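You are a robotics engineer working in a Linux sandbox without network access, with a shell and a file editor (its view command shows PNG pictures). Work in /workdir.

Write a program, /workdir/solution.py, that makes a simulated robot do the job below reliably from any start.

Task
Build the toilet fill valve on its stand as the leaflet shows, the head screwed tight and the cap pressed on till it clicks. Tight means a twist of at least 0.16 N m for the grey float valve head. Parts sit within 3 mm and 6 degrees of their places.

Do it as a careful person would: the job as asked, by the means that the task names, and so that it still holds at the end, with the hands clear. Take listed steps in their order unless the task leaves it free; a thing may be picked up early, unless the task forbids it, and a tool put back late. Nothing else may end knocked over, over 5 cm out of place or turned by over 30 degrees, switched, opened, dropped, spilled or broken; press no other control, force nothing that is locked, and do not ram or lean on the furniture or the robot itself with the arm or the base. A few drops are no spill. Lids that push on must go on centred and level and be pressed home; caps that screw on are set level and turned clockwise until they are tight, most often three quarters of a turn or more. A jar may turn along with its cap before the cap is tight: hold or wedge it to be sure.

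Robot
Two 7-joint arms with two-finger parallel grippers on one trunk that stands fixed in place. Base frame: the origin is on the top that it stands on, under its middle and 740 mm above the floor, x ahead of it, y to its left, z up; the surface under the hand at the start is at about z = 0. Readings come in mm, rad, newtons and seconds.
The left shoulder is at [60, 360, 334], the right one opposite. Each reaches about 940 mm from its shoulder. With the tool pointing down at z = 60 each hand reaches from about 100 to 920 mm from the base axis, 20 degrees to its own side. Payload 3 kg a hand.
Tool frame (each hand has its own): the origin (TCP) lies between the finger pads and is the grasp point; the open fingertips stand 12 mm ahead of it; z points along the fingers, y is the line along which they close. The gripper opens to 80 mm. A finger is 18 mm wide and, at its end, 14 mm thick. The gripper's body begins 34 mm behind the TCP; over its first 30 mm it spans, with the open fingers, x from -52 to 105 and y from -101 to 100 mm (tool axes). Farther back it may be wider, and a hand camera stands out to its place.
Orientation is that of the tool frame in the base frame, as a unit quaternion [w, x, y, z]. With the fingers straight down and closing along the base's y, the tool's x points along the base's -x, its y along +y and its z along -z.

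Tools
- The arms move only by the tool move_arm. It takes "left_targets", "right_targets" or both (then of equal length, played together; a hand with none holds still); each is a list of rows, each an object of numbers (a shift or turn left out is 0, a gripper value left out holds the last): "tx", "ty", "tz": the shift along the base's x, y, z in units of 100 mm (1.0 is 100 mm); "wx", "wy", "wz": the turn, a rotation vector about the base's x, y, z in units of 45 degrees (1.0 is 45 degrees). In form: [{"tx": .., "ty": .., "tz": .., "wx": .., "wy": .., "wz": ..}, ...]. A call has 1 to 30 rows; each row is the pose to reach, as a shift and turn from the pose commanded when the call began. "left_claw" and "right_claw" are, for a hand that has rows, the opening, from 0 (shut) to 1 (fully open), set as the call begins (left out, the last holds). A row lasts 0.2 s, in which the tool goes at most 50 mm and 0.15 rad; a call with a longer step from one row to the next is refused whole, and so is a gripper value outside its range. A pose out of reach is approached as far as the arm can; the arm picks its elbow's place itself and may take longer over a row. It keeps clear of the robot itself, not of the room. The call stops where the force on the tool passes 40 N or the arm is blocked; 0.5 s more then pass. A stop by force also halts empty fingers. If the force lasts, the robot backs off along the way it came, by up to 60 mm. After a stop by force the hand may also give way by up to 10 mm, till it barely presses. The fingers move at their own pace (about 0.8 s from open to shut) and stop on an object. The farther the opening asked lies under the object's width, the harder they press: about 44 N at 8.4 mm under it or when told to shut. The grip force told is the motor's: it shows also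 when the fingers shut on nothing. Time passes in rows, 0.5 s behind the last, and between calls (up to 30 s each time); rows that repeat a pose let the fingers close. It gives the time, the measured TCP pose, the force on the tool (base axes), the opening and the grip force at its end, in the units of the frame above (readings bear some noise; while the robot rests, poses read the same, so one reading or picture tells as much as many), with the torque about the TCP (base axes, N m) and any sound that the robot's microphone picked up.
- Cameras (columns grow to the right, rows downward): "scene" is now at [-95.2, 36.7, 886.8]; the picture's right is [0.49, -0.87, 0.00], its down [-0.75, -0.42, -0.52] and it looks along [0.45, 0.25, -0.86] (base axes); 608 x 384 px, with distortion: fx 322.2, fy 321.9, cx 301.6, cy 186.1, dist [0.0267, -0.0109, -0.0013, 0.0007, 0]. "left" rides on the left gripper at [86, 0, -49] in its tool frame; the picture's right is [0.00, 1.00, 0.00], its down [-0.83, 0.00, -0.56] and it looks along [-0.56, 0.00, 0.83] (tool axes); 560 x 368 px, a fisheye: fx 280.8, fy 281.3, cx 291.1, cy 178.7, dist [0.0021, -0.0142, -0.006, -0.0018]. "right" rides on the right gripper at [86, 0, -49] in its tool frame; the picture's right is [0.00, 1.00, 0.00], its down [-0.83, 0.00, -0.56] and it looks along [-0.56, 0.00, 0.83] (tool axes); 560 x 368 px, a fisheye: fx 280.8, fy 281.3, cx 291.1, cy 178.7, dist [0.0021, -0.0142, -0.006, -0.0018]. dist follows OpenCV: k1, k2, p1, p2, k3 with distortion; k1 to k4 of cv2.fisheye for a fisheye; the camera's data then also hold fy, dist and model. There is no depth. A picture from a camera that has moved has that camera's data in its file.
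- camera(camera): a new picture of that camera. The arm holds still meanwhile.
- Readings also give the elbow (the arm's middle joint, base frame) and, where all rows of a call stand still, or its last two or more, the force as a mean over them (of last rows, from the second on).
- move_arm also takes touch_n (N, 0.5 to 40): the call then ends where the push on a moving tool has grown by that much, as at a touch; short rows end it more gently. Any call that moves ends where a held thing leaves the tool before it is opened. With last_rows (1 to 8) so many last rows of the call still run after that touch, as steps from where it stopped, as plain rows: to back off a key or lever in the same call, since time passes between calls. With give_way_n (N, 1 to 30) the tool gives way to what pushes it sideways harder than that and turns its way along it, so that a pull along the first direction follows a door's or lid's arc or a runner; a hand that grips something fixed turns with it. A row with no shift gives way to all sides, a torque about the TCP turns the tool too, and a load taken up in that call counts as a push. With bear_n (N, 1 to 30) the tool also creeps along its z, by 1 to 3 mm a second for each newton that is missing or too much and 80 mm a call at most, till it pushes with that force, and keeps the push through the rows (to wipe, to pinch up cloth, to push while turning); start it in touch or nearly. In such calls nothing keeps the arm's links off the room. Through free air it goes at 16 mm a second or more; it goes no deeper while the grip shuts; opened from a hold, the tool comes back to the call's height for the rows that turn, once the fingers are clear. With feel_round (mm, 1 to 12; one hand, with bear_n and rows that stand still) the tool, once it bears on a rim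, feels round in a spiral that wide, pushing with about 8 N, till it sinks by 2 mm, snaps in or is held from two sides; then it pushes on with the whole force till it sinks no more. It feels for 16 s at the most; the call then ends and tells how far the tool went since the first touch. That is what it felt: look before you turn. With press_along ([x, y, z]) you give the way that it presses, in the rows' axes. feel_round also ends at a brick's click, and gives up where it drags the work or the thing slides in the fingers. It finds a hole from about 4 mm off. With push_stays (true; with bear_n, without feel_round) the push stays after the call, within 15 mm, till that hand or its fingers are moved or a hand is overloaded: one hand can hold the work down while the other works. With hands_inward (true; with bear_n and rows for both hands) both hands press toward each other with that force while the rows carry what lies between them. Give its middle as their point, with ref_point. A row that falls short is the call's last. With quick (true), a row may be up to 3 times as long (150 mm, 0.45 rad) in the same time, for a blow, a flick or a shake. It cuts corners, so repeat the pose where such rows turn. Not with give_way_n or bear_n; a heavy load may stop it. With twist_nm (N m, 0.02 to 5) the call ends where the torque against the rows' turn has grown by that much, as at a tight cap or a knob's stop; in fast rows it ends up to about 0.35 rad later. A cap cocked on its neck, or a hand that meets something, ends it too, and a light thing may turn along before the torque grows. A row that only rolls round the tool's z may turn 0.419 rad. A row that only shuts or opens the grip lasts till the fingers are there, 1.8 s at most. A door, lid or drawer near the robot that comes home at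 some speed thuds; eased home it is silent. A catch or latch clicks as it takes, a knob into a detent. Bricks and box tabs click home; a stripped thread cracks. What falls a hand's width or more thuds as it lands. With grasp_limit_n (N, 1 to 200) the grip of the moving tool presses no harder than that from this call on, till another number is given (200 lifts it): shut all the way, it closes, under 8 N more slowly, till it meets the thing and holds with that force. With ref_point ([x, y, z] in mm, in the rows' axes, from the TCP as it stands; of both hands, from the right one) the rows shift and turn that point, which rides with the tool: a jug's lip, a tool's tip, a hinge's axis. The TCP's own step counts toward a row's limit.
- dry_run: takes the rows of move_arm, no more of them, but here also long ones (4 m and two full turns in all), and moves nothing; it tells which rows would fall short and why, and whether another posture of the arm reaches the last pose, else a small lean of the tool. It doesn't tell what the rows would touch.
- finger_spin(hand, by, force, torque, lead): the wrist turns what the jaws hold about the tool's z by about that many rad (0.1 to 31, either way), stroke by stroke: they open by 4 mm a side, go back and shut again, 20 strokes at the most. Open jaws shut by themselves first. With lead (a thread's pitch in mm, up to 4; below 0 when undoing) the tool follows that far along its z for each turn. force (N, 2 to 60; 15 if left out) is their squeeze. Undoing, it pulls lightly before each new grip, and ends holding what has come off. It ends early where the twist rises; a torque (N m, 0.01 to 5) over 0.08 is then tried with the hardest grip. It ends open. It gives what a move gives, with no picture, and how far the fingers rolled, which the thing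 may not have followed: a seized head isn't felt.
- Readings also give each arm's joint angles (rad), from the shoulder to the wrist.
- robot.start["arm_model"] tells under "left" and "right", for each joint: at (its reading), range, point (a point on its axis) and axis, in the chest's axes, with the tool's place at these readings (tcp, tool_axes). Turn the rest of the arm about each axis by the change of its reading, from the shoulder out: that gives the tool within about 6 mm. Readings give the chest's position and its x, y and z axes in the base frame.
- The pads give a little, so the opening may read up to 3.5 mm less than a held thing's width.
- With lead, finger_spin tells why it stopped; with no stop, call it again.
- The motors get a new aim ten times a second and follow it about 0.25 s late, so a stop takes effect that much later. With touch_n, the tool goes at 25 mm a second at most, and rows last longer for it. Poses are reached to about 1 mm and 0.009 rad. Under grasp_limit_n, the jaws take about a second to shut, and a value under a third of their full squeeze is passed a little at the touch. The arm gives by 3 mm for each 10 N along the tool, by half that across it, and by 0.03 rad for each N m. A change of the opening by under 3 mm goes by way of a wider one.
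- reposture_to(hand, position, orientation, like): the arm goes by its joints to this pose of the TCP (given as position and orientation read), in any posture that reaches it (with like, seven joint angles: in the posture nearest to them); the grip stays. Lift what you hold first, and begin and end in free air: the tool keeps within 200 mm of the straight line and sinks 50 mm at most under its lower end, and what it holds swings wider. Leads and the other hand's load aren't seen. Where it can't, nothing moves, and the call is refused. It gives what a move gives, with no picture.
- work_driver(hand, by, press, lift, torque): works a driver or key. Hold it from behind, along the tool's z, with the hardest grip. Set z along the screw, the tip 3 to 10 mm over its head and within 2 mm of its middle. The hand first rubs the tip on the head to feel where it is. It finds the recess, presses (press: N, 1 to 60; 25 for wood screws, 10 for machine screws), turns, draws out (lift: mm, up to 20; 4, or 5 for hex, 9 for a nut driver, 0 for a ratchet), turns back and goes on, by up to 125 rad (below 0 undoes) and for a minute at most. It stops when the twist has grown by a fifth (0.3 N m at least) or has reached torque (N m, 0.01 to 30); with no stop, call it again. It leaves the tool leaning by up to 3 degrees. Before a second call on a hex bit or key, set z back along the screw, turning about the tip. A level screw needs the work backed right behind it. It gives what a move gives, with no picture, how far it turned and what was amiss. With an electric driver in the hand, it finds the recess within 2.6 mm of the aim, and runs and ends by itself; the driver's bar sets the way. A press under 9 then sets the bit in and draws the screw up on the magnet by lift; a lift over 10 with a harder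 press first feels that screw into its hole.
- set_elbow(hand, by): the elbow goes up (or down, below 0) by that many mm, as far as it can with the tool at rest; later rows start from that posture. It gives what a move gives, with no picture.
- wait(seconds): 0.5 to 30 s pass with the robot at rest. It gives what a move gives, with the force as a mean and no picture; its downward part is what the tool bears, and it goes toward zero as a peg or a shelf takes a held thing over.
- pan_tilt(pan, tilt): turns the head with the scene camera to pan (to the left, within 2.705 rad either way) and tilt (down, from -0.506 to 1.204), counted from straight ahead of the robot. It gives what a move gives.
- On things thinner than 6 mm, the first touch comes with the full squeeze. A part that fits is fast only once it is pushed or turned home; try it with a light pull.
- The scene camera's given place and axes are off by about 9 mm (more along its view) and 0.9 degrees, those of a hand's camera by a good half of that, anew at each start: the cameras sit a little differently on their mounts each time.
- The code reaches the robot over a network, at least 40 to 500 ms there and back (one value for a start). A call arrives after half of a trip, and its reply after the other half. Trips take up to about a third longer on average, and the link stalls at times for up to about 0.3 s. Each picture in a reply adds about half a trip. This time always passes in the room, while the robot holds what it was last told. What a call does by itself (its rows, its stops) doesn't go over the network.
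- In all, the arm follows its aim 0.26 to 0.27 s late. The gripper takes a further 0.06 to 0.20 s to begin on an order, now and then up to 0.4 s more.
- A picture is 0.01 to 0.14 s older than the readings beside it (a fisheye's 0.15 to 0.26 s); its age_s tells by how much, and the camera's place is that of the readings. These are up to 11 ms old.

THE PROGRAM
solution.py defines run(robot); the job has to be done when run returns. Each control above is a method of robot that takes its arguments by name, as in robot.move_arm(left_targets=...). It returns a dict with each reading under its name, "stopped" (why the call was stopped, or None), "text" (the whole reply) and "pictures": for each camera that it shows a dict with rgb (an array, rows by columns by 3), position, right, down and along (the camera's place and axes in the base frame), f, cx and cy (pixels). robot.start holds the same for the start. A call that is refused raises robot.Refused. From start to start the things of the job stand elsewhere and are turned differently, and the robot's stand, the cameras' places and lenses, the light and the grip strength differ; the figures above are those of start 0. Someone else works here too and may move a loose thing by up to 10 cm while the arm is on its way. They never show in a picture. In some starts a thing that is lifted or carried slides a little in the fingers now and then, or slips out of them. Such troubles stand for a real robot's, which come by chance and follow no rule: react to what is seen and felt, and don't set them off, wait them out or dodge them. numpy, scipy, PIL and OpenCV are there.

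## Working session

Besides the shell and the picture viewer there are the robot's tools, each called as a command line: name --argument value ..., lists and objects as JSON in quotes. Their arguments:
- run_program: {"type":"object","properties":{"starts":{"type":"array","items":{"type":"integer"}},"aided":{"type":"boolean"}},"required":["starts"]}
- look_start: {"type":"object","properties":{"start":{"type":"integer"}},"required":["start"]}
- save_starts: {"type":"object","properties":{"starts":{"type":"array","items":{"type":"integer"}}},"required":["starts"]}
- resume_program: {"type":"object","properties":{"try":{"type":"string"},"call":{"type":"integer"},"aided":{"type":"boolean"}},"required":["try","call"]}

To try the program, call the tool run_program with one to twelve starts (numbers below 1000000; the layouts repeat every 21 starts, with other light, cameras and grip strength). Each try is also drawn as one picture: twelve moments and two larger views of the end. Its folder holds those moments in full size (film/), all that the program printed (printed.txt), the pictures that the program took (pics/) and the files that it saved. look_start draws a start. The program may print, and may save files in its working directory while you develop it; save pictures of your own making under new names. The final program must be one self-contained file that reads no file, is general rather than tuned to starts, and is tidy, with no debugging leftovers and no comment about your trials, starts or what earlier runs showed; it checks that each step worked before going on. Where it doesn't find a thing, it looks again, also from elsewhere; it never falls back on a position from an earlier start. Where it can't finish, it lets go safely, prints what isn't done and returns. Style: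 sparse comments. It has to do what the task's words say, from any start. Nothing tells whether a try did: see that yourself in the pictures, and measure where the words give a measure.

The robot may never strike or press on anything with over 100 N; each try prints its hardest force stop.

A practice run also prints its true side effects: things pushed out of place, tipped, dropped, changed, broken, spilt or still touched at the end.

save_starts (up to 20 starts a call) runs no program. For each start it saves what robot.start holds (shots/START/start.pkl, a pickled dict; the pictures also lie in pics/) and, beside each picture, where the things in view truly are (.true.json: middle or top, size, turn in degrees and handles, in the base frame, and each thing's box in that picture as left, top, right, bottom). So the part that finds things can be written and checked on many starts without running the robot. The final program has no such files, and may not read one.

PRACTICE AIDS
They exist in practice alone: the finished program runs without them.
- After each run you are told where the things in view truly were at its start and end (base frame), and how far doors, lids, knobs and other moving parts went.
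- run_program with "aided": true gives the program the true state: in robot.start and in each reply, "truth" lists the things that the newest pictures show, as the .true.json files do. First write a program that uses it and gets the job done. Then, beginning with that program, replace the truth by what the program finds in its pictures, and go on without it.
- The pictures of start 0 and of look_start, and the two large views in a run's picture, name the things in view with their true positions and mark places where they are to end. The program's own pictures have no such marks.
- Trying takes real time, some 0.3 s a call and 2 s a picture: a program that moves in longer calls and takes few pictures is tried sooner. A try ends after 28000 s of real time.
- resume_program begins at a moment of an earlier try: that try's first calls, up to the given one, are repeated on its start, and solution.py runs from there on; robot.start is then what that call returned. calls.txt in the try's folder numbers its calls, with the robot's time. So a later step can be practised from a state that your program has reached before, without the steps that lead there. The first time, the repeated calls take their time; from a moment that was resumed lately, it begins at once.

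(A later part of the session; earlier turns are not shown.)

```bash
cd /workdir && ls && wc -l src/*.py && cat src/30_hand.py
```

```text
dev
pics
runs
shots
solution.py
src
start0
  156 src/10_shapes.py
  269 src/20_vision.py
  234 src/30_hand.py
  181 src/40_bench.py
  552 src/50_job.py
 1392 total


# ---------------------------------------------------------------- moving

def line(start, end, step=35.0, swing=7.0):
    """Evenly spaced poses after start, up to end."""
    change = np.subtract(end, start)
    count = int(np.ceil(max(np.linalg.norm(change[:3]) / step, np.linalg.norm(change[3:]) / swing, 1)))
    return [start + change * (i + 1) / count for i in range(count)]


def backed(pose, distance):
    """The pose drawn back along the fingers."""
    return pose - np.r_[tool_axes(*pose[3:])[:, 2] * distance, 0, 0]


def raised(pose, height):
    return np.r_[pose[:2], max(pose[2], height), pose[3:]]


def damped(rates, miss):
    return rates.T @ np.linalg.solve(rates @ rates.T + 1e-4 * np.eye(6), miss)


class Arm:
    """An arm's joints, to foresee where its wrist and forearm will be."""

    BEHIND = np.array([[135], [190], [245]])  # balls along the tool's axis, from the TCP
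    BESIDE = np.array([(0, 0), (80, 0), (75, 70), (75, 140), (30, 200), (0, 260)])  # inward and up from the wrist
    RADII = np.array([55, 55, 55, 60, 66, 48, 48, 60, 62])

    def __init__(self, model, chest):
        self.zero, self.limits = np.array(model["at"]), np.array(model["range"]).T
        self.points = np.vstack([model["point"], model["tcp"]]) + chest
        self.axes = np.vstack([model["axis"], model["tool_axes"]])
        self.shoulder = self.points[0]

    def place(self, joints):
        """The joints' points and then the TCP; the joints' axes and then the tool's."""
        points, axes = self.points.copy(), self.axes.copy()
        for i in reversed(range(7)):
            spin = turn(axes[i] * (joints[i] - self.zero[i])).T
            points[i + 1:] = points[i] + (points[i + 1:] - points[i]) @ spin
            axes[i + 1:] = axes[i + 1:] @ spin
        return points, axes

    def solve(self, joints, pose):
        """The joint angles that reach a pose close by with the least change."""
        for _ in range(3):
            points, axes = self.place(joints)
            miss = np.append((pose[:3] - points[7]) / 1000, cv2.Rodrigues(tool_axes(*pose[3:]) @ axes[7:])[0])
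            rates = np.c_[np.cross(axes[:7], points[7] - points[:7]) / 1000, axes[:7]].T
            wanted = joints + damped(rates, miss)
            allowed = wanted.clip(*self.limits)
            free = wanted == allowed
            forced = np.where(free, 0, allowed - joints)
            joints = (joints + forced + damped(rates * free, miss - rates @ forced)).clip(*self.limits)
        return joints

    def balls(self, joints, poses):
        """The middles of the balls that make up wrist and forearm, for each pose of a path."""
        middles = []
        for pose in poses:
            joints = self.solve(joints, pose)
            points, axes = self.place(joints)
            inward_and_up = np.sign(self.shoulder[1]) * np.array([-axes[5], axes[4]])
            middles.append(np.vstack([points[7] - self.BEHIND * axes[9], points[5] + self.BESIDE @ inward_and_up]))
        return np.array(middles)


class Hand:
    """An arm with its gripper and camera."""

    def __init__(self, robot, side):
        self.robot, self.side = robot, side
        self.arm = Arm(robot.start["arm_model"][side], robot.start["chest position"])
        self.base = self.arm.shoulder * FLAT
        self.sense = np.sign(self.base[1])
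        self.snapped = False
        self.hold = None
        self.way_out = []
        self.aim, self.failed_aims = None, []
        self.note(robot.start)
        self.home = self.pose
        picture = robot.start["pictures"][side]
        told = np.array([picture["right"], picture["down"], picture["along"]])
        self.mount = np.r_[told @ (picture["position"] - self.tcp), 0, 0, 0]
        self.white = None
        self.calibrated = False

    def note(self, reply):
        self.tcp, self.torque, self.gap, self.joints, quaternion = (
            np.array(reply[f"{self.side}_{name}"], float)
            for name in ("position", "wrist_torque", "finger_gap", "joint angles", "orientation"))
        self.axes = Rotation.from_quat(np.roll(quaternion, -1)).as_matrix()
        yaw = self.wrist_yaw(self.tcp, bearing(self.axes[:, 1]) - 90)
        self.pose = np.r_[self.tcp, yaw, np.degrees(np.arctan2(self.axes[:, 2] @ heading(yaw), -self.axes[2, 2]))]
        self.stopped = reply["stopped"]
        heard = " ".join(row for row in reply["text"].splitlines() if row.startswith("heard"))
        if "snap" in heard or "pop" in heard:
            self.snapped = heard.rfind("snap") > heard.rfind("pop")

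    def facing(self, point):
        return bearing(point[:2] - self.base[:2])

    def wrist_yaw(self, point, yaw):
        """The same yaw, counted as the wrist joint's range needs it at that point."""
        middle = self.facing(point) - 45 * self.sense
        return middle + wrap(yaw - middle)

    def arc(self, start, end):
        """Poses after start, up to end, round the arm's base."""
        ends = [np.r_[np.linalg.norm(p[:2] - self.base[:2]), self.facing(p), p[2:]] for p in (start, end)]
        change = ends[1] - ends[0]
        length = np.linalg.norm([change[0], np.radians(change[1]) * max(ends[0][0], ends[1][0]), change[2]])
        count = int(np.ceil(max(length / 35, np.linalg.norm(change[3:]) / 7, 1)))
        steps = (ends[0] + change * (i + 1) / count for i in range(count))
        return [np.r_[(self.base + heading(s[1]) * s[0])[:2], s[2:]] for s in steps]

    def rows(self, poses):
        rows, last = [], np.zeros(3)
        for pose in poses:
            spin = Rotation.from_matrix(tool_axes(*pose[3:]) @ self.axes.T).as_rotvec()
            if np.linalg.norm(spin - last) > np.pi:
                spin *= 1 - 2 * np.pi / np.linalg.norm(spin)
            last = spin
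            rows.append(np.r_[(pose[:3] - self.tcp) / 100, spin / (np.pi / 4)])
        extra = min(int(np.linalg.norm(rows[0][3:]) * 45 / 8), 5)  # a stop may have left the hand askew
        rows = [rows[0] * (i + 1) / (extra + 1) for i in range(extra)] + rows
        return [dict(zip(("tx", "ty", "tz", "wx", "wy", "wz"), row.round(5).tolist())) for row in rows]

    def cramp(self, poses):
        """By how much the wrist comes nearer to the shoulder than it can without a swing of the elbow."""
        most = 0
        for pose in poses:
            along, inward = tool_axes(*pose[3:])[:, 2], (self.base - pose[:3]) * FLAT
            wrist = pose[:3] - 210 * along + 88 * unit(inward - along * (inward @ along))
            most = max(most, 215 - np.linalg.norm(wrist - self.arm.shoulder))
        return most

    def has_failed(self, pose):
        return any(np.all(np.abs(pose - aim) < [10, 10, 10, 20, 4]) for aim in self.failed_aims)

    def might_reach(self, pose):
        """A quick test that the wrist is neither folded against the shoulder nor turned too far."""
        behind = backed(pose, 200)
        return (np.linalg.norm(behind[:2] - self.base[:2]) > 235
                and abs(pose[3] - self.facing(pose) + 45 * self.sense) <= 150)

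    def reaches(self, poses):
        some = [poses[i] for i in np.unique(np.linspace(0, len(poses) - 1, 25).round().astype(int))]
        return "fall short" not in self.robot.dry_run(**{self.side + "_targets": self.rows(some)})["text"]

    def command(self, rows, gap=None, **options):
        """Plays the rows, and tells whether they ran without a stop."""
        if gap is not None:
            options[self.side + "_claw"] = float(np.clip(gap / 80, 0, 1))
        self.note(self.robot.move_arm(**{self.side + "_targets": rows}, **options))
        if self.hold and ("left the tool" in (self.stopped or "") or self.gap < 3):
            raise Slipped(f"the {self.hold.part.name} slipped out of the fingers")
        return not self.stopped

    def follow(self, poses, gap=None, **options):
        for i in range(0, len(poses), 24):
            stretch = poses[i:i + 24]
            if not self.command(self.rows(stretch), gap, **options) or np.linalg.norm(self.tcp - stretch[-1][:3]) > 15:
                raise Trouble(f"the {self.side} arm stopped on its way ({self.stopped or 'out of reach'})")

    def go(self, pose, gap=None, within=4.0):
        """Goes straight to the pose, and corrects till it is that near."""
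        for _ in range(4):
            self.follow(line(self.pose, pose), gap)
            if np.linalg.norm(self.tcp - pose[:3]) < within:
                return

    def travel(self, pose, gap=None):
        self.follow(self.arc(self.pose, np.array(pose, float)), gap)

    def reposture(self, pose):
        """Goes to the pose by the joints, into a posture like the one that the arm began in."""
        quaternion = np.roll(Rotation.from_matrix(tool_axes(*pose[3:])).as_quat(), 1)
        self.note(self.robot.reposture_to(hand=self.side, position=pose[:3].tolist(),
                                          orientation=quaternion.tolist(), like=self.arm.zero.tolist()))

    def feel(self, pose, step, force):
        """Goes to the pose, or till it touches with that force. Tells whether it touched."""
        step = max(step, np.linalg.norm(pose[:3] - self.tcp) / 24)
        return not self.command(self.rows(line(self.pose, pose, step)), touch_n=force)

    def lower(self, depth, step, force):
        return self.feel(self.pose - [0, 0, depth, 0, 0], step, force)

    def spin(self, angle, **options):
        """Turns clockwise on the spot, and tells whether it got all the way."""
        steps = np.linspace(0, angle, int(np.ceil(angle / 10)) + 1)[1:]
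        return self.command([{"wz": float(-s / 45)} for s in steps], **options)

    def stay(self, rows, gap=None, **options):
        self.command([{"tz": 0.0}] * rows, gap, **options)

    def bear(self, force, rows, **options):
        """Creeps down until it pushes with that force."""
        self.stay(rows, bear_n=force, press_along=[0, 0, -1], **options)

    def grip(self):
        self.stay(1, gap=0, grasp_limit_n=200)
        self.stay(2)

    def release(self):
        self.hold = None
        self.stay(4, gap=self.gap + 14)

    def withdraw(self, height):
        """Goes up to that height, by the way it came down."""
        poses = [pose for pose in self.way_out if pose[2] > self.pose[2] + 1] or [self.pose]
        self.follow(line(self.pose, poses[0]) + poses[1:] + line(poses[-1], raised(poses[-1], height)))
        self.way_out = []

    def twist(self):
        """The torque against a clockwise turn, as a mean of several readings."""
        readings = []
        for _ in range(4):
            self.stay(1)
            readings.append(self.torque[2])
        return np.mean(readings)

    def raise_elbow(self):
        self.note(self.robot.set_elbow(hand=self.side, by=300))

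    def look(self):
        picture = self.robot.camera(camera=self.side)["pictures"][self.side]
        view = View(picture, self.tcp, self.axes, self.gap, self.mount, self.white)
        self.white = view.white
        return view
```

```bash
cd /workdir && cat src/40_bench.py
```

```text
# ---------------------------------------------------------------- what stands where

HAND_BLOCKS = (((-19, -102, -100), (19, 102, -34)), ((-53, -15, -80), (-19, 15, -45)),
               ((74, -15, -80), (95, 15, -47)), ((95, -15, -80), (110, 15, -60)),
               ((19, -15, -100), (80, 15, -66)), ((-30, -95, -160), (30, 95, -110)))


def fill_box(corners, spacing):
    spans = zip(corners.min(0), corners.max(0))
    return np.array(np.meshgrid(*(np.linspace(a, b, int((b - a) / spacing) + 2) for a, b in spans))).reshape(3, -1).T


BODY_POINTS = np.vstack([fill_box(np.array(block), 13) for block in HAND_BLOCKS])


def hand_points(gap):
    """Points that fill the hand, in the tool frame."""
    return np.vstack([BODY_POINTS] + [fill_box(corners, 6) for corners in finger_boxes(gap)])


def under(points, chart):
    """The values under the points in a chart of the ground."""
    cells = np.int32(((points[..., :2] - GROUND[0, 0, :2]) / CELL).round()).clip(0, np.array(chart.shape) - 1)
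    return chart[cells[..., 0], cells[..., 1]]


def beyond_post(beside, above):
    """The distance from an upright thing, given how far a point is beside it and how far above its top."""
    return np.hypot(beside.clip(0), above.clip(0)) + np.maximum(beside, above).clip(None, 0)


class Place:
    """Where a loose part rests."""

    def __init__(self, part, x, y, yaw, tilt, floor):
        self.spot, self.tilt, self.floor = np.array([x, y]), tilt, floor
        self.yaw = yaw if tilt % 180 else 0
        self.foot, self.axes = part.lying(x, y, yaw, tilt)
        self.foot[2] += floor
        self.fit = self.fill = 0.0

    def near(self, other, distance):
        return other is not None and np.linalg.norm(other.spot - self.spot) < distance


class Bench:
    """The stand with the parts on it, the loose parts, and the room between them."""

    def __init__(self, bases):
        self.stand = None  # x, y, yaw
        self.mounted = []
        self.loose = {}
        self.disturbed = set()  # parts that may no longer stand upright
        self.seen_free = np.any([np.linalg.norm(GROUND - base, axis=2) < 150 for base in bases], axis=0)
        self.inside = None  # how far each cell lies within ground that is not seen to be free
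        self.beside = None  # how far each cell lies from a narrow patch of such ground

    @property
    def stem(self):
        return np.append(self.stand[:2], 0)

    @property
    def top(self):
        return max([STEM.height] + [part.seat + part.height for part in self.mounted])

    def stack(self):
        return [(STEM, self.stem)] + [(part, self.stem + UP * part.seat) for part in self.mounted]

    def beyond_plate(self, points, plate):
        local = np.abs((points[..., :2] - self.stand[:2]) @ frame(self.stand[2], 0)[:2, :2])
        return (local - plate[:2]).max(-1)

    def refit(self, part, views, spot, yaw, tilt, slack):
        """The part's place as the views show it, within about slack mm of the spot."""
        floor = WHITE_PLATE[3] * (self.beyond_plate(spot, WHITE_PLATE) < 0)

        def place(x):
            found = Place(part, *x, tilt, floor)
            return found.foot, found.axes

        x, fit = fit_part(part, views, [*spot, yaw], [slack, slack, 20], place, slack, self.stack())
        found = Place(part, *x, tilt, floor)
        found.fit, found.fill = fit, np.mean([view.fill(part, *place(x)) for view in views])
        return found

    def resting(self, part, views, spot, tilts):
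        """The part's best fit near the spot for each of these tilts."""
        places = []
        for tilt in tilts:
            yaws = range(0, 360, 30) if tilt % 180 else (0,)
            best = max((self.refit(part, views, spot, yaw, tilt, 7) for yaw in yaws), key=lambda place: place.fit)
            places.append(self.refit(part, views, best.spot, best.yaw, tilt, 3))
        return places

    def search(self, view, part, taken):
        """The likeliest place of the part in the view, or None."""
        disturbed = part in self.disturbed
        on_plate = disturbed & (self.beyond_plate(GROUND, BASE_PLATE) < 0)
        occupied = disturbed and self.inside > 5
        places = [(place.fit * place.fill * score, place)
                  for spot, score in likely_spots(view, part, taken, on_plate, occupied)
                  for place in self.resting(part, [view], spot, part.rests if disturbed else (0,))]
        score, place = max(places, key=lambda p: p[0], default=(0, None))
        return place if score > 0.08 else None

    def survey(self, view, parts):
        """Notes the free bench and the loose parts that the view shows. Returns the parts found."""
        shapes = [(shape, foot, np.eye(3)) for shape, foot in self.stack()]
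        found = []
        for part in sorted(parts, key=lambda p: p is HEAD):
            place = self.search(view, part, silhouette(view, shapes))
            if part in self.loose and part not in self.disturbed and not self.loose[part].near(place, 6):
                self.disturbed.add(part)
                place = self.search(view, part, silhouette(view, shapes))
            if place:
                self.loose[part] = place
                shapes.append((part, place.foot, place.axes))
                found.append(part)
        known = cv2.dilate(silhouette(view, shapes), np.ones((9, 9)))
        self.seen_free |= view.from_above(np.maximum(view.maps["bench"], known), 0) > 0.35
        self.seen_free |= self.beyond_plate(GROUND, BASE_PLATE) < 12
        blocked = cv2.morphologyEx(np.uint8(~self.seen_free), cv2.MORPH_OPEN, np.ones((7, 7)))
        blocked = cv2.morphologyEx(blocked, cv2.MORPH_CLOSE, np.ones((15, 15)))
        regions = cv2.connectedComponents(1 - blocked)[1]
        blocked = np.uint8(regions != under(self.stem, regions))
        self.inside = CELL * (cv2.distanceTransform(blocked, cv2.DIST_L2, 5)
                              - cv2.distanceTransform(1 - blocked, cv2.DIST_L2, 5))
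        narrow = cv2.morphologyEx(blocked, cv2.MORPH_TOPHAT, np.ones((49, 49)))
        narrow = cv2.morphologyEx(narrow, cv2.MORPH_OPEN, np.ones((13, 13)))
        self.beside = CELL * cv2.distanceTransform(1 - narrow, cv2.DIST_L2, 5)
        return found

    def clearance(self, points, skip=None):
        """The distance from each point to anything but the bench top and the skipped part.

        What is not seen to be bench counts as a steep hill, which covers the leaning leaflets,
        or as a tall post where it is narrow.
        """
        z = points[..., 2]
        gaps = [np.maximum((z - 2.2 * (under(points, self.inside) + 3)) / 2.4, z - 280),
                beyond_post(under(points, self.beside), z - 170),
                beyond_post(self.beyond_plate(points, BASE_PLATE), z - 5)]
        posts = [(self.stem, r, z) for r, z in STEM.profile[[1, 3, 6]] + [[0, 0], [0, 0], [1.4, 0]]]
        posts += [(self.stem, part.radius, part.seat + part.height) for part in self.mounted]
        for part, place in self.loose.items():
            if part is not skip:
                upright = place.tilt % 180 == 0
                reach = np.hypot(part.radius, part.height / 2)
                posts.append((place.spot, part.radius if upright else reach, part.height if upright else 2 * reach))
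        for centre, radius, top in posts:
            gaps.append(beyond_post(np.linalg.norm(points[..., :2] - centre[:2], axis=-1) - radius, z - top))
        return np.min(gaps, axis=0)

    def neighbours(self, part):
        """The other loose parts that may be in the way of this one, the nearest first."""
        place = self.loose[part]
        others = [other for other in self.loose if other is not part and place.near(self.loose[other], 130)]
        return sorted(others, key=lambda other: np.linalg.norm(self.loose[other].spot - place.spot))

    def free_spots(self, base):
        """Clear places on the bench round the arm at that base, the roomy and handy ones first."""
        spots = base + [heading(angle) * reach for angle in range(-80, 56, 15) for reach in range(200, 341, 35)]
        room = np.minimum(self.clearance(spots), np.linalg.norm(spots - self.stem, axis=1) - 55)
        ease = np.minimum(room, 110) - np.abs(np.linalg.norm(spots - base, axis=1) - 320) / 2
        return [spots[i] for i in np.argsort(-ease) if room[i] > 40]

    def room(self, poses, points, skip=None):
        """The least clearance of the hand's points along the poses."""
        least = np.inf
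        for pose in poses[::-1]:
            least = min(least, self.clearance(pose[:3] + points @ tool_axes(*pose[3:]).T, skip).min())
            if least < 0:
                break
        return least

    def arm_room(self, arm, joints, poses):
        """The least clearance of wrist and forearm on a path that begins at these joint angles."""
        middles = arm.balls(joints, poses)
        return (np.minimum(self.clearance(middles), middles[..., 2]) - arm.RADII).min()
```

```bash
cd /workdir && cat src/50_job.py
```

```text
# ---------------------------------------------------------------- gripping

PITCHES = (-58, -53, -47, -40, -32, -24, -16, -8, 0, 12, 24, 33)
PITCH_RANGE = (-55, 33)  # within which the hand's body clears the bench
SLIDES = ((0, 0, 0), (0, 5, 0), (0, 10, 0), (0, 15, 0), (0, 20, 0), (5, 3, 0), (-5, 3, 0), (0, 0, 15), (0, 0, -15))


def tip_drop(pitch):
    """How far the fingertips reach below the TCP."""
    return 12 * np.cos(np.radians(pitch)) + 9 * abs(np.sin(np.radians(pitch)))


def lowest_height(pitch):
    """The least height of the TCP at which the hand clears what is under it."""
    return max(tip_drop(pitch), -(BODY_POINTS @ tool_axes(0, pitch)[2]).min()) + 2


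class Hold:
    """How a part sits in the fingers: the TCP in the part's axes, and the pitch that puts it upright.

    Without a tilt the hold is a rough one, good only for setting the part down elsewhere as it lay.
    """

    def __init__(self, part, place, pose, tilt):
        self.part, self.rough, self.ready = part, tilt is None, tilt == 0
        if self.rough:
            self.values = np.array([(pose[:2] - place.spot) @ heading(pose[3])[:2], pose[2] - place.floor, pose[4]])
            self.skew, self.tilt = place.yaw - pose[3], place.tilt
            across, along = np.abs(heading(self.skew)[:2]) if place.tilt % 180 else (1, 0)
            self.width = 2 * part.radius * across + part.height * along
        else:
            ahead, _, above = (pose[:3] - place.foot) @ frame(pose[3], tilt)
            self.values = np.array([ahead, above, pose[4] + tilt])
            self.skew, self.tilt = 0, self.values[2] - np.clip(self.values[2], *PITCH_RANGE)
            self.width = 2 * part.radius if tilt else part.width
        self.bias = None  # of the camera's idea of the values

    def pose(self, foot, yaw, tilt=0):
        ahead, above, lean = self.values
        return np.r_[foot + frame(yaw, tilt) @ [ahead, 0, above], yaw, lean - tilt]

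    def place(self, hand, values=None):
        ahead, above, lean = self.values if values is None else values
        axes = hand.axes @ tool_axes(0, lean).T
        return hand.tcp - axes @ [ahead, 0, above], axes

    def setting_down(self, spot, yaw):
        """The hand's pose that sets the part down there, and how the part will then rest."""
        if self.rough:
            return self.pose(spot, yaw), Place(self.part, *spot[:2], yaw + self.skew, self.tilt, 0)
        pose = self.pose(self.part.lying(*spot[:2], yaw, self.tilt)[0], yaw, self.tilt)
        return raised(pose, lowest_height(pose[4])), Place(self.part, *spot[:2], yaw, 90 * round(self.tilt / 90), 0)

    def measure(self, hand):
        """The values as the camera sees them, and the share of the part's edges that bear them out."""
        view, best = hand.look(), (self.values, 0.0)
        for slide in SLIDES:
            x = self.values + slide
            for _ in range(2):
                x, fit = fit_part(self.part, [view], x, [3, 3, 6], lambda x: self.place(hand, x), 3)
            if fit > best[1] + 0.03:
                best = x, fit
            if fit > 0.5:
                break
        log('in hand', best[0] - self.values, best[1], hand.gap, true_hold(hand, self))  #DBG
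        return best

    def review(self, hand):
        """Makes up for a slide in the fingers, if the camera shows one."""
        values, fit = self.measure(hand)
        if fit < 0.33:
            return
        if self.bias is None:
            self.bias = np.clip(values - self.values, -2.5, 2.5)
        if np.any(np.abs(values - self.bias - self.values) > [1, 2.2, 2.5]):
            log('SLID', values - self.bias - self.values)  #DBG
            self.values = values - self.bias


def grasps(hand, part, place):
    """Ways to take the part, as (pose, tilt of the part against the hand's yaw, or None for a rough hold)."""
    middle = place.foot + place.axes[:, 2] * part.waist
    if place.tilt % 180:
        turns = [(place.yaw, place.tilt), (place.yaw + 180, -place.tilt)]
    else:
        yaws = hand.facing(middle) + np.arange(0, 360, 15)
        turns = [(yaw, tilt) for yaw in yaws for tilt in {place.tilt, -place.tilt}]
    outline = np.array([(side * r, 0, z - part.waist) for r, z in part.profile for side in (1, -1)])
    for pitch in PITCHES:
        lowest = place.floor + lowest_height(pitch)
        for yaw, tilt in turns:
            yaw = hand.wrist_yaw(middle, yaw)
            if not tilt:
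                yield raised(np.r_[place.foot + UP * (part.tips + tip_drop(pitch)), yaw, pitch], lowest), 0
                continue
            if lowest < middle[2] + 7:
                lean = pitch + tilt
                depth = -(outline @ tool_axes(0, lean)[:, 2]).min()
                turns_up = abs(lean - np.clip(lean, *PITCH_RANGE)) <= max(25, abs(tilt) - 80)
                for skew in (0, 20, -20) if tilt % 180 else (0,):
                    pose = backed(np.r_[middle, yaw + skew, pitch], max(depth - 27, 0))
                    yield raised(pose, lowest), tilt if turns_up and not skew else None
            if tilt % 180 and part is not DIAPHRAGM:
                top = max(place.floor + 2 * part.radius - 6, lowest)
                for skew in (90, 70, 110):
                    yield np.r_[place.spot, top, hand.wrist_yaw(middle, yaw + skew), pitch], None


# ---------------------------------------------------------------- the job

LOOKOUTS = ((370, 350, 320, 0, -25), (340, 130, 330, -30, -25), (330, 560, 330, 40, -25), (330, 330, 280, -5, -42))
RESTS = {"left": (345, 640, 380, 45, 0), "right": (380, -250, 380, 0, 0)}
PECKS = [np.zeros(3)] + [heading(angle) * r for r in (1.1, 2.2) for angle in (0, 180, 60, 240, 120, 300)]
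TIGHT = 0.3  # N m, a good margin over what is asked


class Job:
    def __init__(self, robot):
        self.left, self.right = Hand(robot, "left"), Hand(robot, "right")
        self.bench = Bench([self.left.base, self.right.base])
        self.troubles = (Trouble, robot.Refused)
        self.unfastened = {HEAD, CAP}
        self.missed = {}  # where a look from close by did not bear a part out
        self.used = []    # where parts were put down

    @property
    def safe_height(self):
        return self.bench.top + 60

    def park(self, hand):
        rest, hand.aim = np.array(RESTS[hand.side], float), None
        with suppress(Trouble):
            hand.go(raised(hand.pose, 300))
        if hand.reaches(hand.arc(hand.pose, rest)):
            hand.travel(rest, gap=80)
        else:
            log('reposture', hand.side, hand.pose)  #DBG
            hand.reposture(rest)

    # ---- looking

    def find_stand(self):
        hand = self.left
        for lookout in LOOKOUTS:
            hand.travel(lookout, gap=80)
            view = hand.look()
            self.bench.stand = find_stand(view)
            if self.bench.stand is not None and self.calibrate(hand, [view]):
                return
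        raise Trouble("the stand was not found")

    def calibrate(self, hand, views):
        """Looks at the stand from all round to learn how the hand's camera sits."""
        bench = self.bench
        hand.travel([*bench.stand[:2], 320, hand.facing(bench.stem) + 60 * hand.sense, 0])
        for swing, pitch, height in ((98, 0, 75), (18, -25, 125), (-72, 0, 75), (8, 0, 35)):
            yaw = hand.facing(bench.stem) + swing * hand.sense
            hand.travel([*bench.stand[:2], bench.top + height, yaw, pitch])
            views.append(hand.look())
        hand.withdraw(self.safe_height)
        mount, stand, fit = calibrate(views, hand.mount, bench.stand, bench.mounted)
        log('calibrate', hand.side, mount - hand.mount, stand, fit)  #DBG
        if fit > 0.4:
            hand.mount, hand.calibrated = mount, True
            if hand is self.left:
                bench.stand = stand
        return hand.calibrated

    def locate(self, part, first):
        """Looks over the bench, from one lookout after the other, till the part is found."""
        hand, bench = self.left, self.bench
        waiting = [p for p in PARTS if p not in bench.mounted]
        for i in range(len(LOOKOUTS)):
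            hand.travel(LOOKOUTS[(first + i) % len(LOOKOUTS)], gap=80)
            hand.raise_elbow()
            found = bench.survey(hand.look(), waiting)
            log('survey', *[(p.name[-4:], bench.loose[p].spot.round().tolist(), bench.loose[p].tilt, round(float(bench.loose[p].fit * bench.loose[p].fill), 2)) for p in found])  #DBG
            if part in found:
                return
        raise Trouble(f"the {part.name} was not found")

    def confirm(self, part, seen, within):
        """Takes over a part's place as seen from close by. If that is unclear twice, the survey's holds."""
        place = self.bench.loose[part]
        log('near', seen.spot, seen.yaw, seen.tilt, seen.fit, seen.fill, truth_of(part))  #DBG
        if seen.fit > 0.28 and seen.fill > 0.12 and place.near(seen, within):
            self.bench.loose[part] = seen
        elif not place.near(self.missed.get(part), 8):
            self.missed[part] = place
            self.bench.disturbed.add(part)
            raise Trouble(f"the {part.name} is no longer where it was seen")

    def examine(self, part):
        """Looks at a part from two sides close by, to tell how it lies."""
        hand, spot, views = self.left, self.bench.loose[part].spot, []
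        for side in (-45, 45):
            swings = sorted(range(side - 90, side + 91, 30), key=lambda swing: abs(swing - 1.2 * side))
            poses = [np.r_[spot, height, hand.facing(spot) + swing, pitch]
                     for pitch in (12, 0, -16, -32, -47) for height in (35, 85) for swing in swings]
            if self.approach(hand, [(pose, 64) for pose in poses], part) is not None:
                views.append(hand.look())
                hand.withdraw(self.safe_height)
        if views:
            places = self.bench.resting(part, views, spot, part.rests)
            log('examine', len(views), *[(p.tilt, round(float(p.fit), 2)) for p in places])  #DBG
            self.confirm(part, max(places, key=lambda place: place.fit), 15)

    def inspect(self, part):
        """How far the part on the stand is from its seat: sideways, in height and in tilt. None if it is not there."""
        hand, bench = self.left, self.bench
        seat = bench.stem + UP * part.seat
        height = max(bench.top, part.seat + part.height + 6) + 30
        hand.go(raised(hand.pose, height), gap=80)
        views = []
        for swing in sorted((80, -80), key=lambda s: abs(hand.facing(seat) + s - hand.pose[3])):
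            hand.travel(np.r_[seat[:2], height, hand.facing(seat) + swing, 0])
            views.append(hand.look())
        hand.withdraw(height + 30)

        def place(x):
            return seat + x[:3], turn(np.radians([x[3], x[4], 0]))

        fits = [fit_part(part, views, [0, 0, lift, 0, 0], [2, 2, 5, 8, 8], place, 5, bench.stack()) for lift in (0, 6)]
        x, fit = max(fits, key=lambda f: f[1])
        fill = np.mean([view.fill(part, *place(x)) for view in views])
        log('inspect', part.name, x, fit, fill, truth_of(part))  #DBG
        return np.array([np.hypot(*x[:2]), abs(x[2]), np.hypot(*x[3:])]) if fit > 0.3 and fill > 0.2 else None

    # ---- taking and putting down

    def way_in(self, hand, pose):
        """The poses from the safe height down to this one, the last stretch along the fingers."""
        reach = np.linalg.norm(pose[:2] - hand.base[:2])
        corner = backed(pose, np.clip(290 - reach, 50, 130) if pose[4] else 50)
        gate = raised(corner, self.safe_height)
        return [gate] + line(gate, corner, 25) + line(corner, backed(pose, 45), 25) + line(backed(pose, 45), pose, 16)

    def roomy(self, hand, ways, part):
        """Those of the (pose, width) that have room on the way in, as (index, opening), the safest first."""
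        doubts = {i: 2 * hand.has_failed(pose) + (hand.cramp(self.way_in(hand, pose)) > 30)
                  for i, (pose, _) in enumerate(ways) if hand.might_reach(pose)}
        for doubt in range(4):
            rest = [i for i in doubts if doubts[i] == doubt]
            for play, margin in ((16, 7), (10, 2.5)):
                for i in list(rest):
                    pose, width = ways[i]
                    if self.bench.room(self.way_in(hand, pose), hand_points(width + play), part) >= margin:
                        rest.remove(i)
                        yield i, width + play

    def passable(self, hand, poses):
        return self.bench.arm_room(hand.arm, hand.joints, poses) > 8 and hand.reaches(poses)

    def go_over(self, hand, descent, width, gap=None):
        """Goes to where the descent begins, if the arm can do both. Tells whether it still can from there."""
        route = hand.arc(hand.pose, descent[0])
        if self.bench.room(route, hand_points(width)) < 5 or not self.passable(hand, route + descent):
            return False
        hand.aim = descent[-1]
        hand.follow(route, gap)
        log('over', hand.side, descent[-1], hand.cramp(descent), self.bench.arm_room(hand.arm, hand.joints, descent))  #DBG
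        return self.passable(hand, descent)

    def approach(self, hand, ways, part, useful=lambda index: True):
        """Goes to just before the first of these (pose, width) that has room, is useful and is within reach.

        Returns its index, or None.
        """
        for i, opening in self.roomy(hand, ways, part):
            pose = ways[i][0]
            descent = self.way_in(hand, pose)
            beyond = pose + np.r_[7 * unit((self.left.base - pose[:3]) * FLAT), 0, 0]
            if useful(i) and self.go_over(hand, descent + [beyond], opening, None if hand.hold else opening):
                log('plan', hand.side, pose, opening)  #DBG
                hand.way_out = descent[::-1]
                hand.follow(descent[1:-3])
                return i
        return None

    def ranked_grasps(self, hand, part):
        """The ways to take the part as (pose, width), the easiest first, and the tilts that go with them."""
        place = self.bench.loose[part]
        easy_yaw, easy_pitch = self.left.facing(place.spot), 0
        if hand is self.right:
            easy_yaw, easy_pitch = easy_yaw + 180, 24
        ways = []
        for pose, tilt in grasps(hand, part, place):
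            hold = Hold(part, place, pose, tilt)
            askew = place.tilt % 180 and abs(wrap(4 * hold.skew)) > 1
            effort = (abs(pose[4] - easy_pitch) / 8 + abs(wrap(pose[3] - easy_yaw)) / 60
                      + hand.cramp(self.way_in(hand, pose)) / 12
                      + (100 + 100 * askew if hold.rough else abs(hold.tilt) / 4))
            ways.append((effort, (pose, hold.width), tilt))
        ways.sort(key=lambda way: way[0])
        return [way[1] for way in ways], [way[2] for way in ways]

    def pick(self, hand, part):
        """Takes the part and lifts it. Tells whether the hand had a way to get at it."""
        bench, place = self.bench, self.bench.loose[part]
        ways, tilts = self.ranked_grasps(hand, part)
        chosen = self.approach(hand, ways, part)
        if chosen is None:
            return False
        view, seen = hand.look(), place
        for slack in (6, 3):
            seen = bench.refit(part, [view], seen.spot, seen.yaw, seen.tilt, slack)
        self.confirm(part, seen, 7)
        seen = bench.loose[part]
        pose = ways[chosen][0] + np.r_[seen.spot - place.spot, 0, wrap(seen.yaw - place.yaw), 0]
        hand.go(backed(pose, 25), within=1.5)
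        if not hand.feel(backed(pose, 5), 5, 4):
            hand.feel(pose, 1.5, 4)
        if np.linalg.norm(hand.tcp - pose[:3]) > 4:
            bench.disturbed.add(part)
            raise Trouble(f"the fingers met something on their way to the {part.name}")
        hand.grip()
        log('grip', hand.gap, hand.force, hand.tcp - pose[:3], tilts[chosen])  #DBG
        hold = Hold(part, seen, hand.pose, tilts[chosen])
        if abs(hand.gap - hold.width) > 4:
            bench.disturbed.add(part)
            hold = Hold(part, seen, hand.pose, None)
        if hand.gap < 3:
            raise Trouble(f"the fingers shut beside the {part.name}")
        hand.hold = hold
        del bench.loose[part]
        if hold.ready and hand is self.left:
            hold.review(hand)
        hand.follow([hand.pose + [0, 0, 6, 0, 0]])
        hand.withdraw(self.safe_height)
        return True

    def within_grasp(self, part, place):
        """Whether the left hand would have room to take the part from there, and not just roughly."""
        if any(other is part and place.near(old, 10) and place.tilt == old.tilt for other, old in self.used):
            return False
        hand, bench, points = self.left, self.bench, hand_points(2 * part.radius + 16)
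        descents = (self.way_in(hand, pose) for pose, tilt in grasps(hand, part, place)
                    if tilt is not None and hand.might_reach(pose))
        return any(hand.cramp(descent) < 20 and bench.room(descent, points) > 10
                   and bench.arm_room(hand.arm, hand.arm.zero, hand.arc(hand.home, descent[0]) + descent) > 16
                   for descent in descents)

    def put_down(self, hand):
        """Sets the held part on a free spot, as nearly upright as the hand can."""
        hold, bench = hand.hold, self.bench
        hand.raise_elbow()
        ways = [hold.setting_down(spot, hand.wrist_yaw(spot, hand.facing(spot) + swing))
                for spot in bench.free_spots(self.left.base) for swing in sorted(range(-180, 180, 30), key=abs)]
        poses = [(pose, hold.width) for pose, _ in ways]
        chosen = self.approach(hand, poses, None, lambda index: self.within_grasp(hold.part, ways[index][1]))
        if chosen is None:
            chosen = self.approach(hand, poses, None)
        if chosen is None:
            raise Trouble(f"there is no room to put the {hold.part.name} down")
        pose, place = ways[chosen]
        hand.go(pose + [0, 0, 25, 0, 0], within=1.5)
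        hand.feel(pose, 2, 4)
        log('put down', hand.tcp - pose[:3], bool(hand.stopped))  #DBG
        hand.release()
        bench.loose[hold.part] = place
        self.used.append((hold.part, place))
        hand.withdraw(self.safe_height)

    def fetch(self, part):
        """Takes the part, with the right hand if the left cannot. Returns the hand that has it, or None."""
        if part in self.bench.disturbed:
            self.examine(part)
        if self.pick(self.left, part):
            return self.left
        if next(self.roomy(self.right, self.ranked_grasps(self.right, part)[0], part), None):
            self.park(self.left)
            if not self.right.calibrated:
                self.calibrate(self.right, [])
            if self.pick(self.right, part):
                return self.right
            self.park(self.right)
        return None

    def take(self, part):
        """Tells whether the left hand has the part upright. If not, it or a part in its way was set elsewhere."""
        for wanted in [part] + self.bench.neighbours(part):
            hand = self.fetch(wanted)
            if hand is self.left and wanted is part and hand.hold.ready:
                return True
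            if hand:
                self.put_down(hand)
                if hand is self.right:
                    self.park(hand)
                return False
        raise Trouble(f"the {part.name} is out of reach")

    def recover(self, trouble):
        """Empties both hands and brings them clear."""
        print(f"Trouble: {trouble}.")
        log('recover', self.left.tcp, self.right.tcp)  #DBG
        for hand in sorted((self.left, self.right), key=lambda hand: hand.tcp[2]):
            if hand.hold:
                self.bench.disturbed.add(hand.hold.part)
            if hand.aim is not None and not isinstance(trouble, Slipped):
                hand.failed_aims.append(hand.aim)
            with suppress(*self.troubles):
                if hand.hold and not isinstance(trouble, Slipped):
                    self.unload(hand)
            with suppress(*self.troubles):
                hand.release()
                hand.withdraw(self.safe_height)
            with suppress(*self.troubles):
                self.park(hand)

    def unload(self, hand):
        """Puts the held part on a free spot or, failing that, on whatever is under it."""
        try:
            hand.withdraw(self.safe_height)
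            self.put_down(hand)
        except self.troubles as trouble:
            while hand.hold and not isinstance(trouble, Slipped) and hand.tcp[2] > 15 and not hand.lower(45, 2, 4):
                pass

    # ---- fitting

    def carry(self, hold):
        """Brings the part over the stem."""
        hand, bench, part = self.left, self.bench, hold.part
        yaws = hand.facing(bench.stem) + np.array([15, 45, -15, -45, 75, -75, 100, -105, -135, -165])
        lows = [raised(hold.pose(bench.stem + UP * part.seat, yaw), STEM.height - 28) for yaw in yaws]
        for low in sorted(lows, key=hand.has_failed):
            gate = raised(hold.pose(bench.stem + UP * (bench.top + 45), low[3]), self.safe_height)
            if bench.room([low], BODY_POINTS) > 2 and self.go_over(hand, [gate] + line(gate, low), part.width):
                return
        raise Trouble(f"the {part.name} cannot be brought over the stem")

    def enter(self, hold):
        """Lowers the part past the rim that guides it, trying round about if it catches."""
        hand, part, stem = self.left, hold.part, self.bench.stem
        gate, slides = hand.pose, part in (RING, FLOAT)

        def caught():
            return hold.place(hand)[0][2] > part.rim - 3.5 and not (part is CAP and hand.snapped)

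        for shift in PECKS if slides else PECKS[:3]:
            hand.go(raised(hand.pose, gate[2]))
            hold.review(hand)
            above = hold.pose(stem + shift + UP * (part.rim + 4), gate[3])
            hand.go(above + [0, 0, 24, 0, 0], within=1.5)
            touched = hand.feel(above, 4, 6)
            if not touched:
                hand.go(above, within=0.5)
                touched = hand.lower(16, 1.5, 14 if slides else 6)
            log('touched', hold.place(hand)[0] - stem, hand.force, touched)  #DBG
            if touched and caught() and not slides:
                hand.bear(10, 5, feel_round=4)
                log('felt', hold.place(hand)[0] - stem, hand.force)  #DBG
            if not caught():
                return
        raise Trouble(f"the {part.name} does not go on")

    def set_on(self, hold):
        """Puts the held part on the valve and lets go of it."""
        hand = self.left
        self.bench.disturbed.add(hold.part)
        self.carry(hold)
        self.enter(hold)
        if hold.part in (RING, FLOAT):
            hand.lower(hand.tcp[2] - STEM.height + 28, 5, 14)
        elif hold.part is CAP:
            hand.bear(20, 10)
            if hand.snapped:
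                self.unfastened.discard(CAP)
        log('set on', hold.place(hand)[0] - self.bench.stem, hand.force)  #DBG
        hand.release()

    def screw_head(self):
        """Turns the head clockwise, stroke by stroke, till it is tight."""
        hand = self.left
        start = np.r_[self.bench.stem + UP * (HEAD.seat + 28), hand.facing(self.bench.stem) + 80, 0]
        for _ in range(12):
            hand.go(raised(start, hand.tcp[2]), gap=HEAD.width + 14)
            hand.go(start, within=0.6)
            hand.grip()
            if abs(hand.gap - HEAD.width) > 4:
                raise Trouble("the valve head is not on the stem")
            while HEAD in self.unfastened and hand.pose[3] > start[3] - 150:
                if not hand.spin(hand.pose[3] - start[3] + 160, bear_n=3, twist_nm=0.1):
                    self.tighten()
                log('stroke', hand.pose, hand.force, hand.torque, hand.gap)  #DBG
            hand.release()
            if HEAD not in self.unfastened:
                return
        raise Trouble("the valve head does not come tight")

    def tighten(self):
        hand = self.left
        for _ in range(8):
            twist = hand.twist()
            log('twist', hand.pose, hand.force, twist)  #DBG
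            if twist > TIGHT:
                self.unfastened.discard(HEAD)
                return
            hand.spin(np.clip((TIGHT - twist) * 30, 3, 7))

    def press(self, part, force):
        """Presses on the part's top with the shut fingers."""
        hand, stem = self.left, self.bench.stem
        above = np.r_[stem + UP * (part.seat + part.height + 32), hand.facing(stem), 0]
        hand.travel(raised(above, hand.tcp[2]), gap=2)
        hand.go(above, within=1)
        hand.lower(21, 2, 4)
        hand.bear(force, 10)
        log('pressed', hand.tcp, hand.force)  #DBG
        hand.go(above)
        self.unfastened.discard(part)

    def fit(self, part):
        """Fits the part, going by what the camera shows on the valve after each step."""
        bench, failures = self.bench, 0
        for step in range(24):
            try:
                off = self.inspect(part) if step and part not in bench.loose else None
                if off is None:
                    self.locate(part, failures // 3)
                    if self.take(part):
                        self.set_on(self.left.hold)
                elif all(off < [3, 3, 6]) and part not in self.unfastened:
                    bench.mounted.append(part)
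                    return
                elif part is HEAD and part in self.unfastened:
                    self.screw_head()
                elif part in (DIAPHRAGM, CAP):
                    self.press(part, 28 if part is CAP else 6)
            except self.troubles as trouble:
                failures += 1
                self.recover(trouble)
        raise Trouble(f"the {part.name} could not be fitted")

    def build(self):
        try:
            self.park(self.right)
            self.find_stand()
            for part in PARTS:
                self.fit(part)
        except self.troubles as trouble:
            print(f"Giving up: {trouble}.")
        with suppress(*self.troubles):
            self.park(self.left)
        missing = [part.name for part in PARTS if part not in self.bench.mounted]
        print("Not fitted: " + ", ".join(missing) + "." if missing else "The fill valve is built.")


def run(robot):
    Job(robot).build()
```

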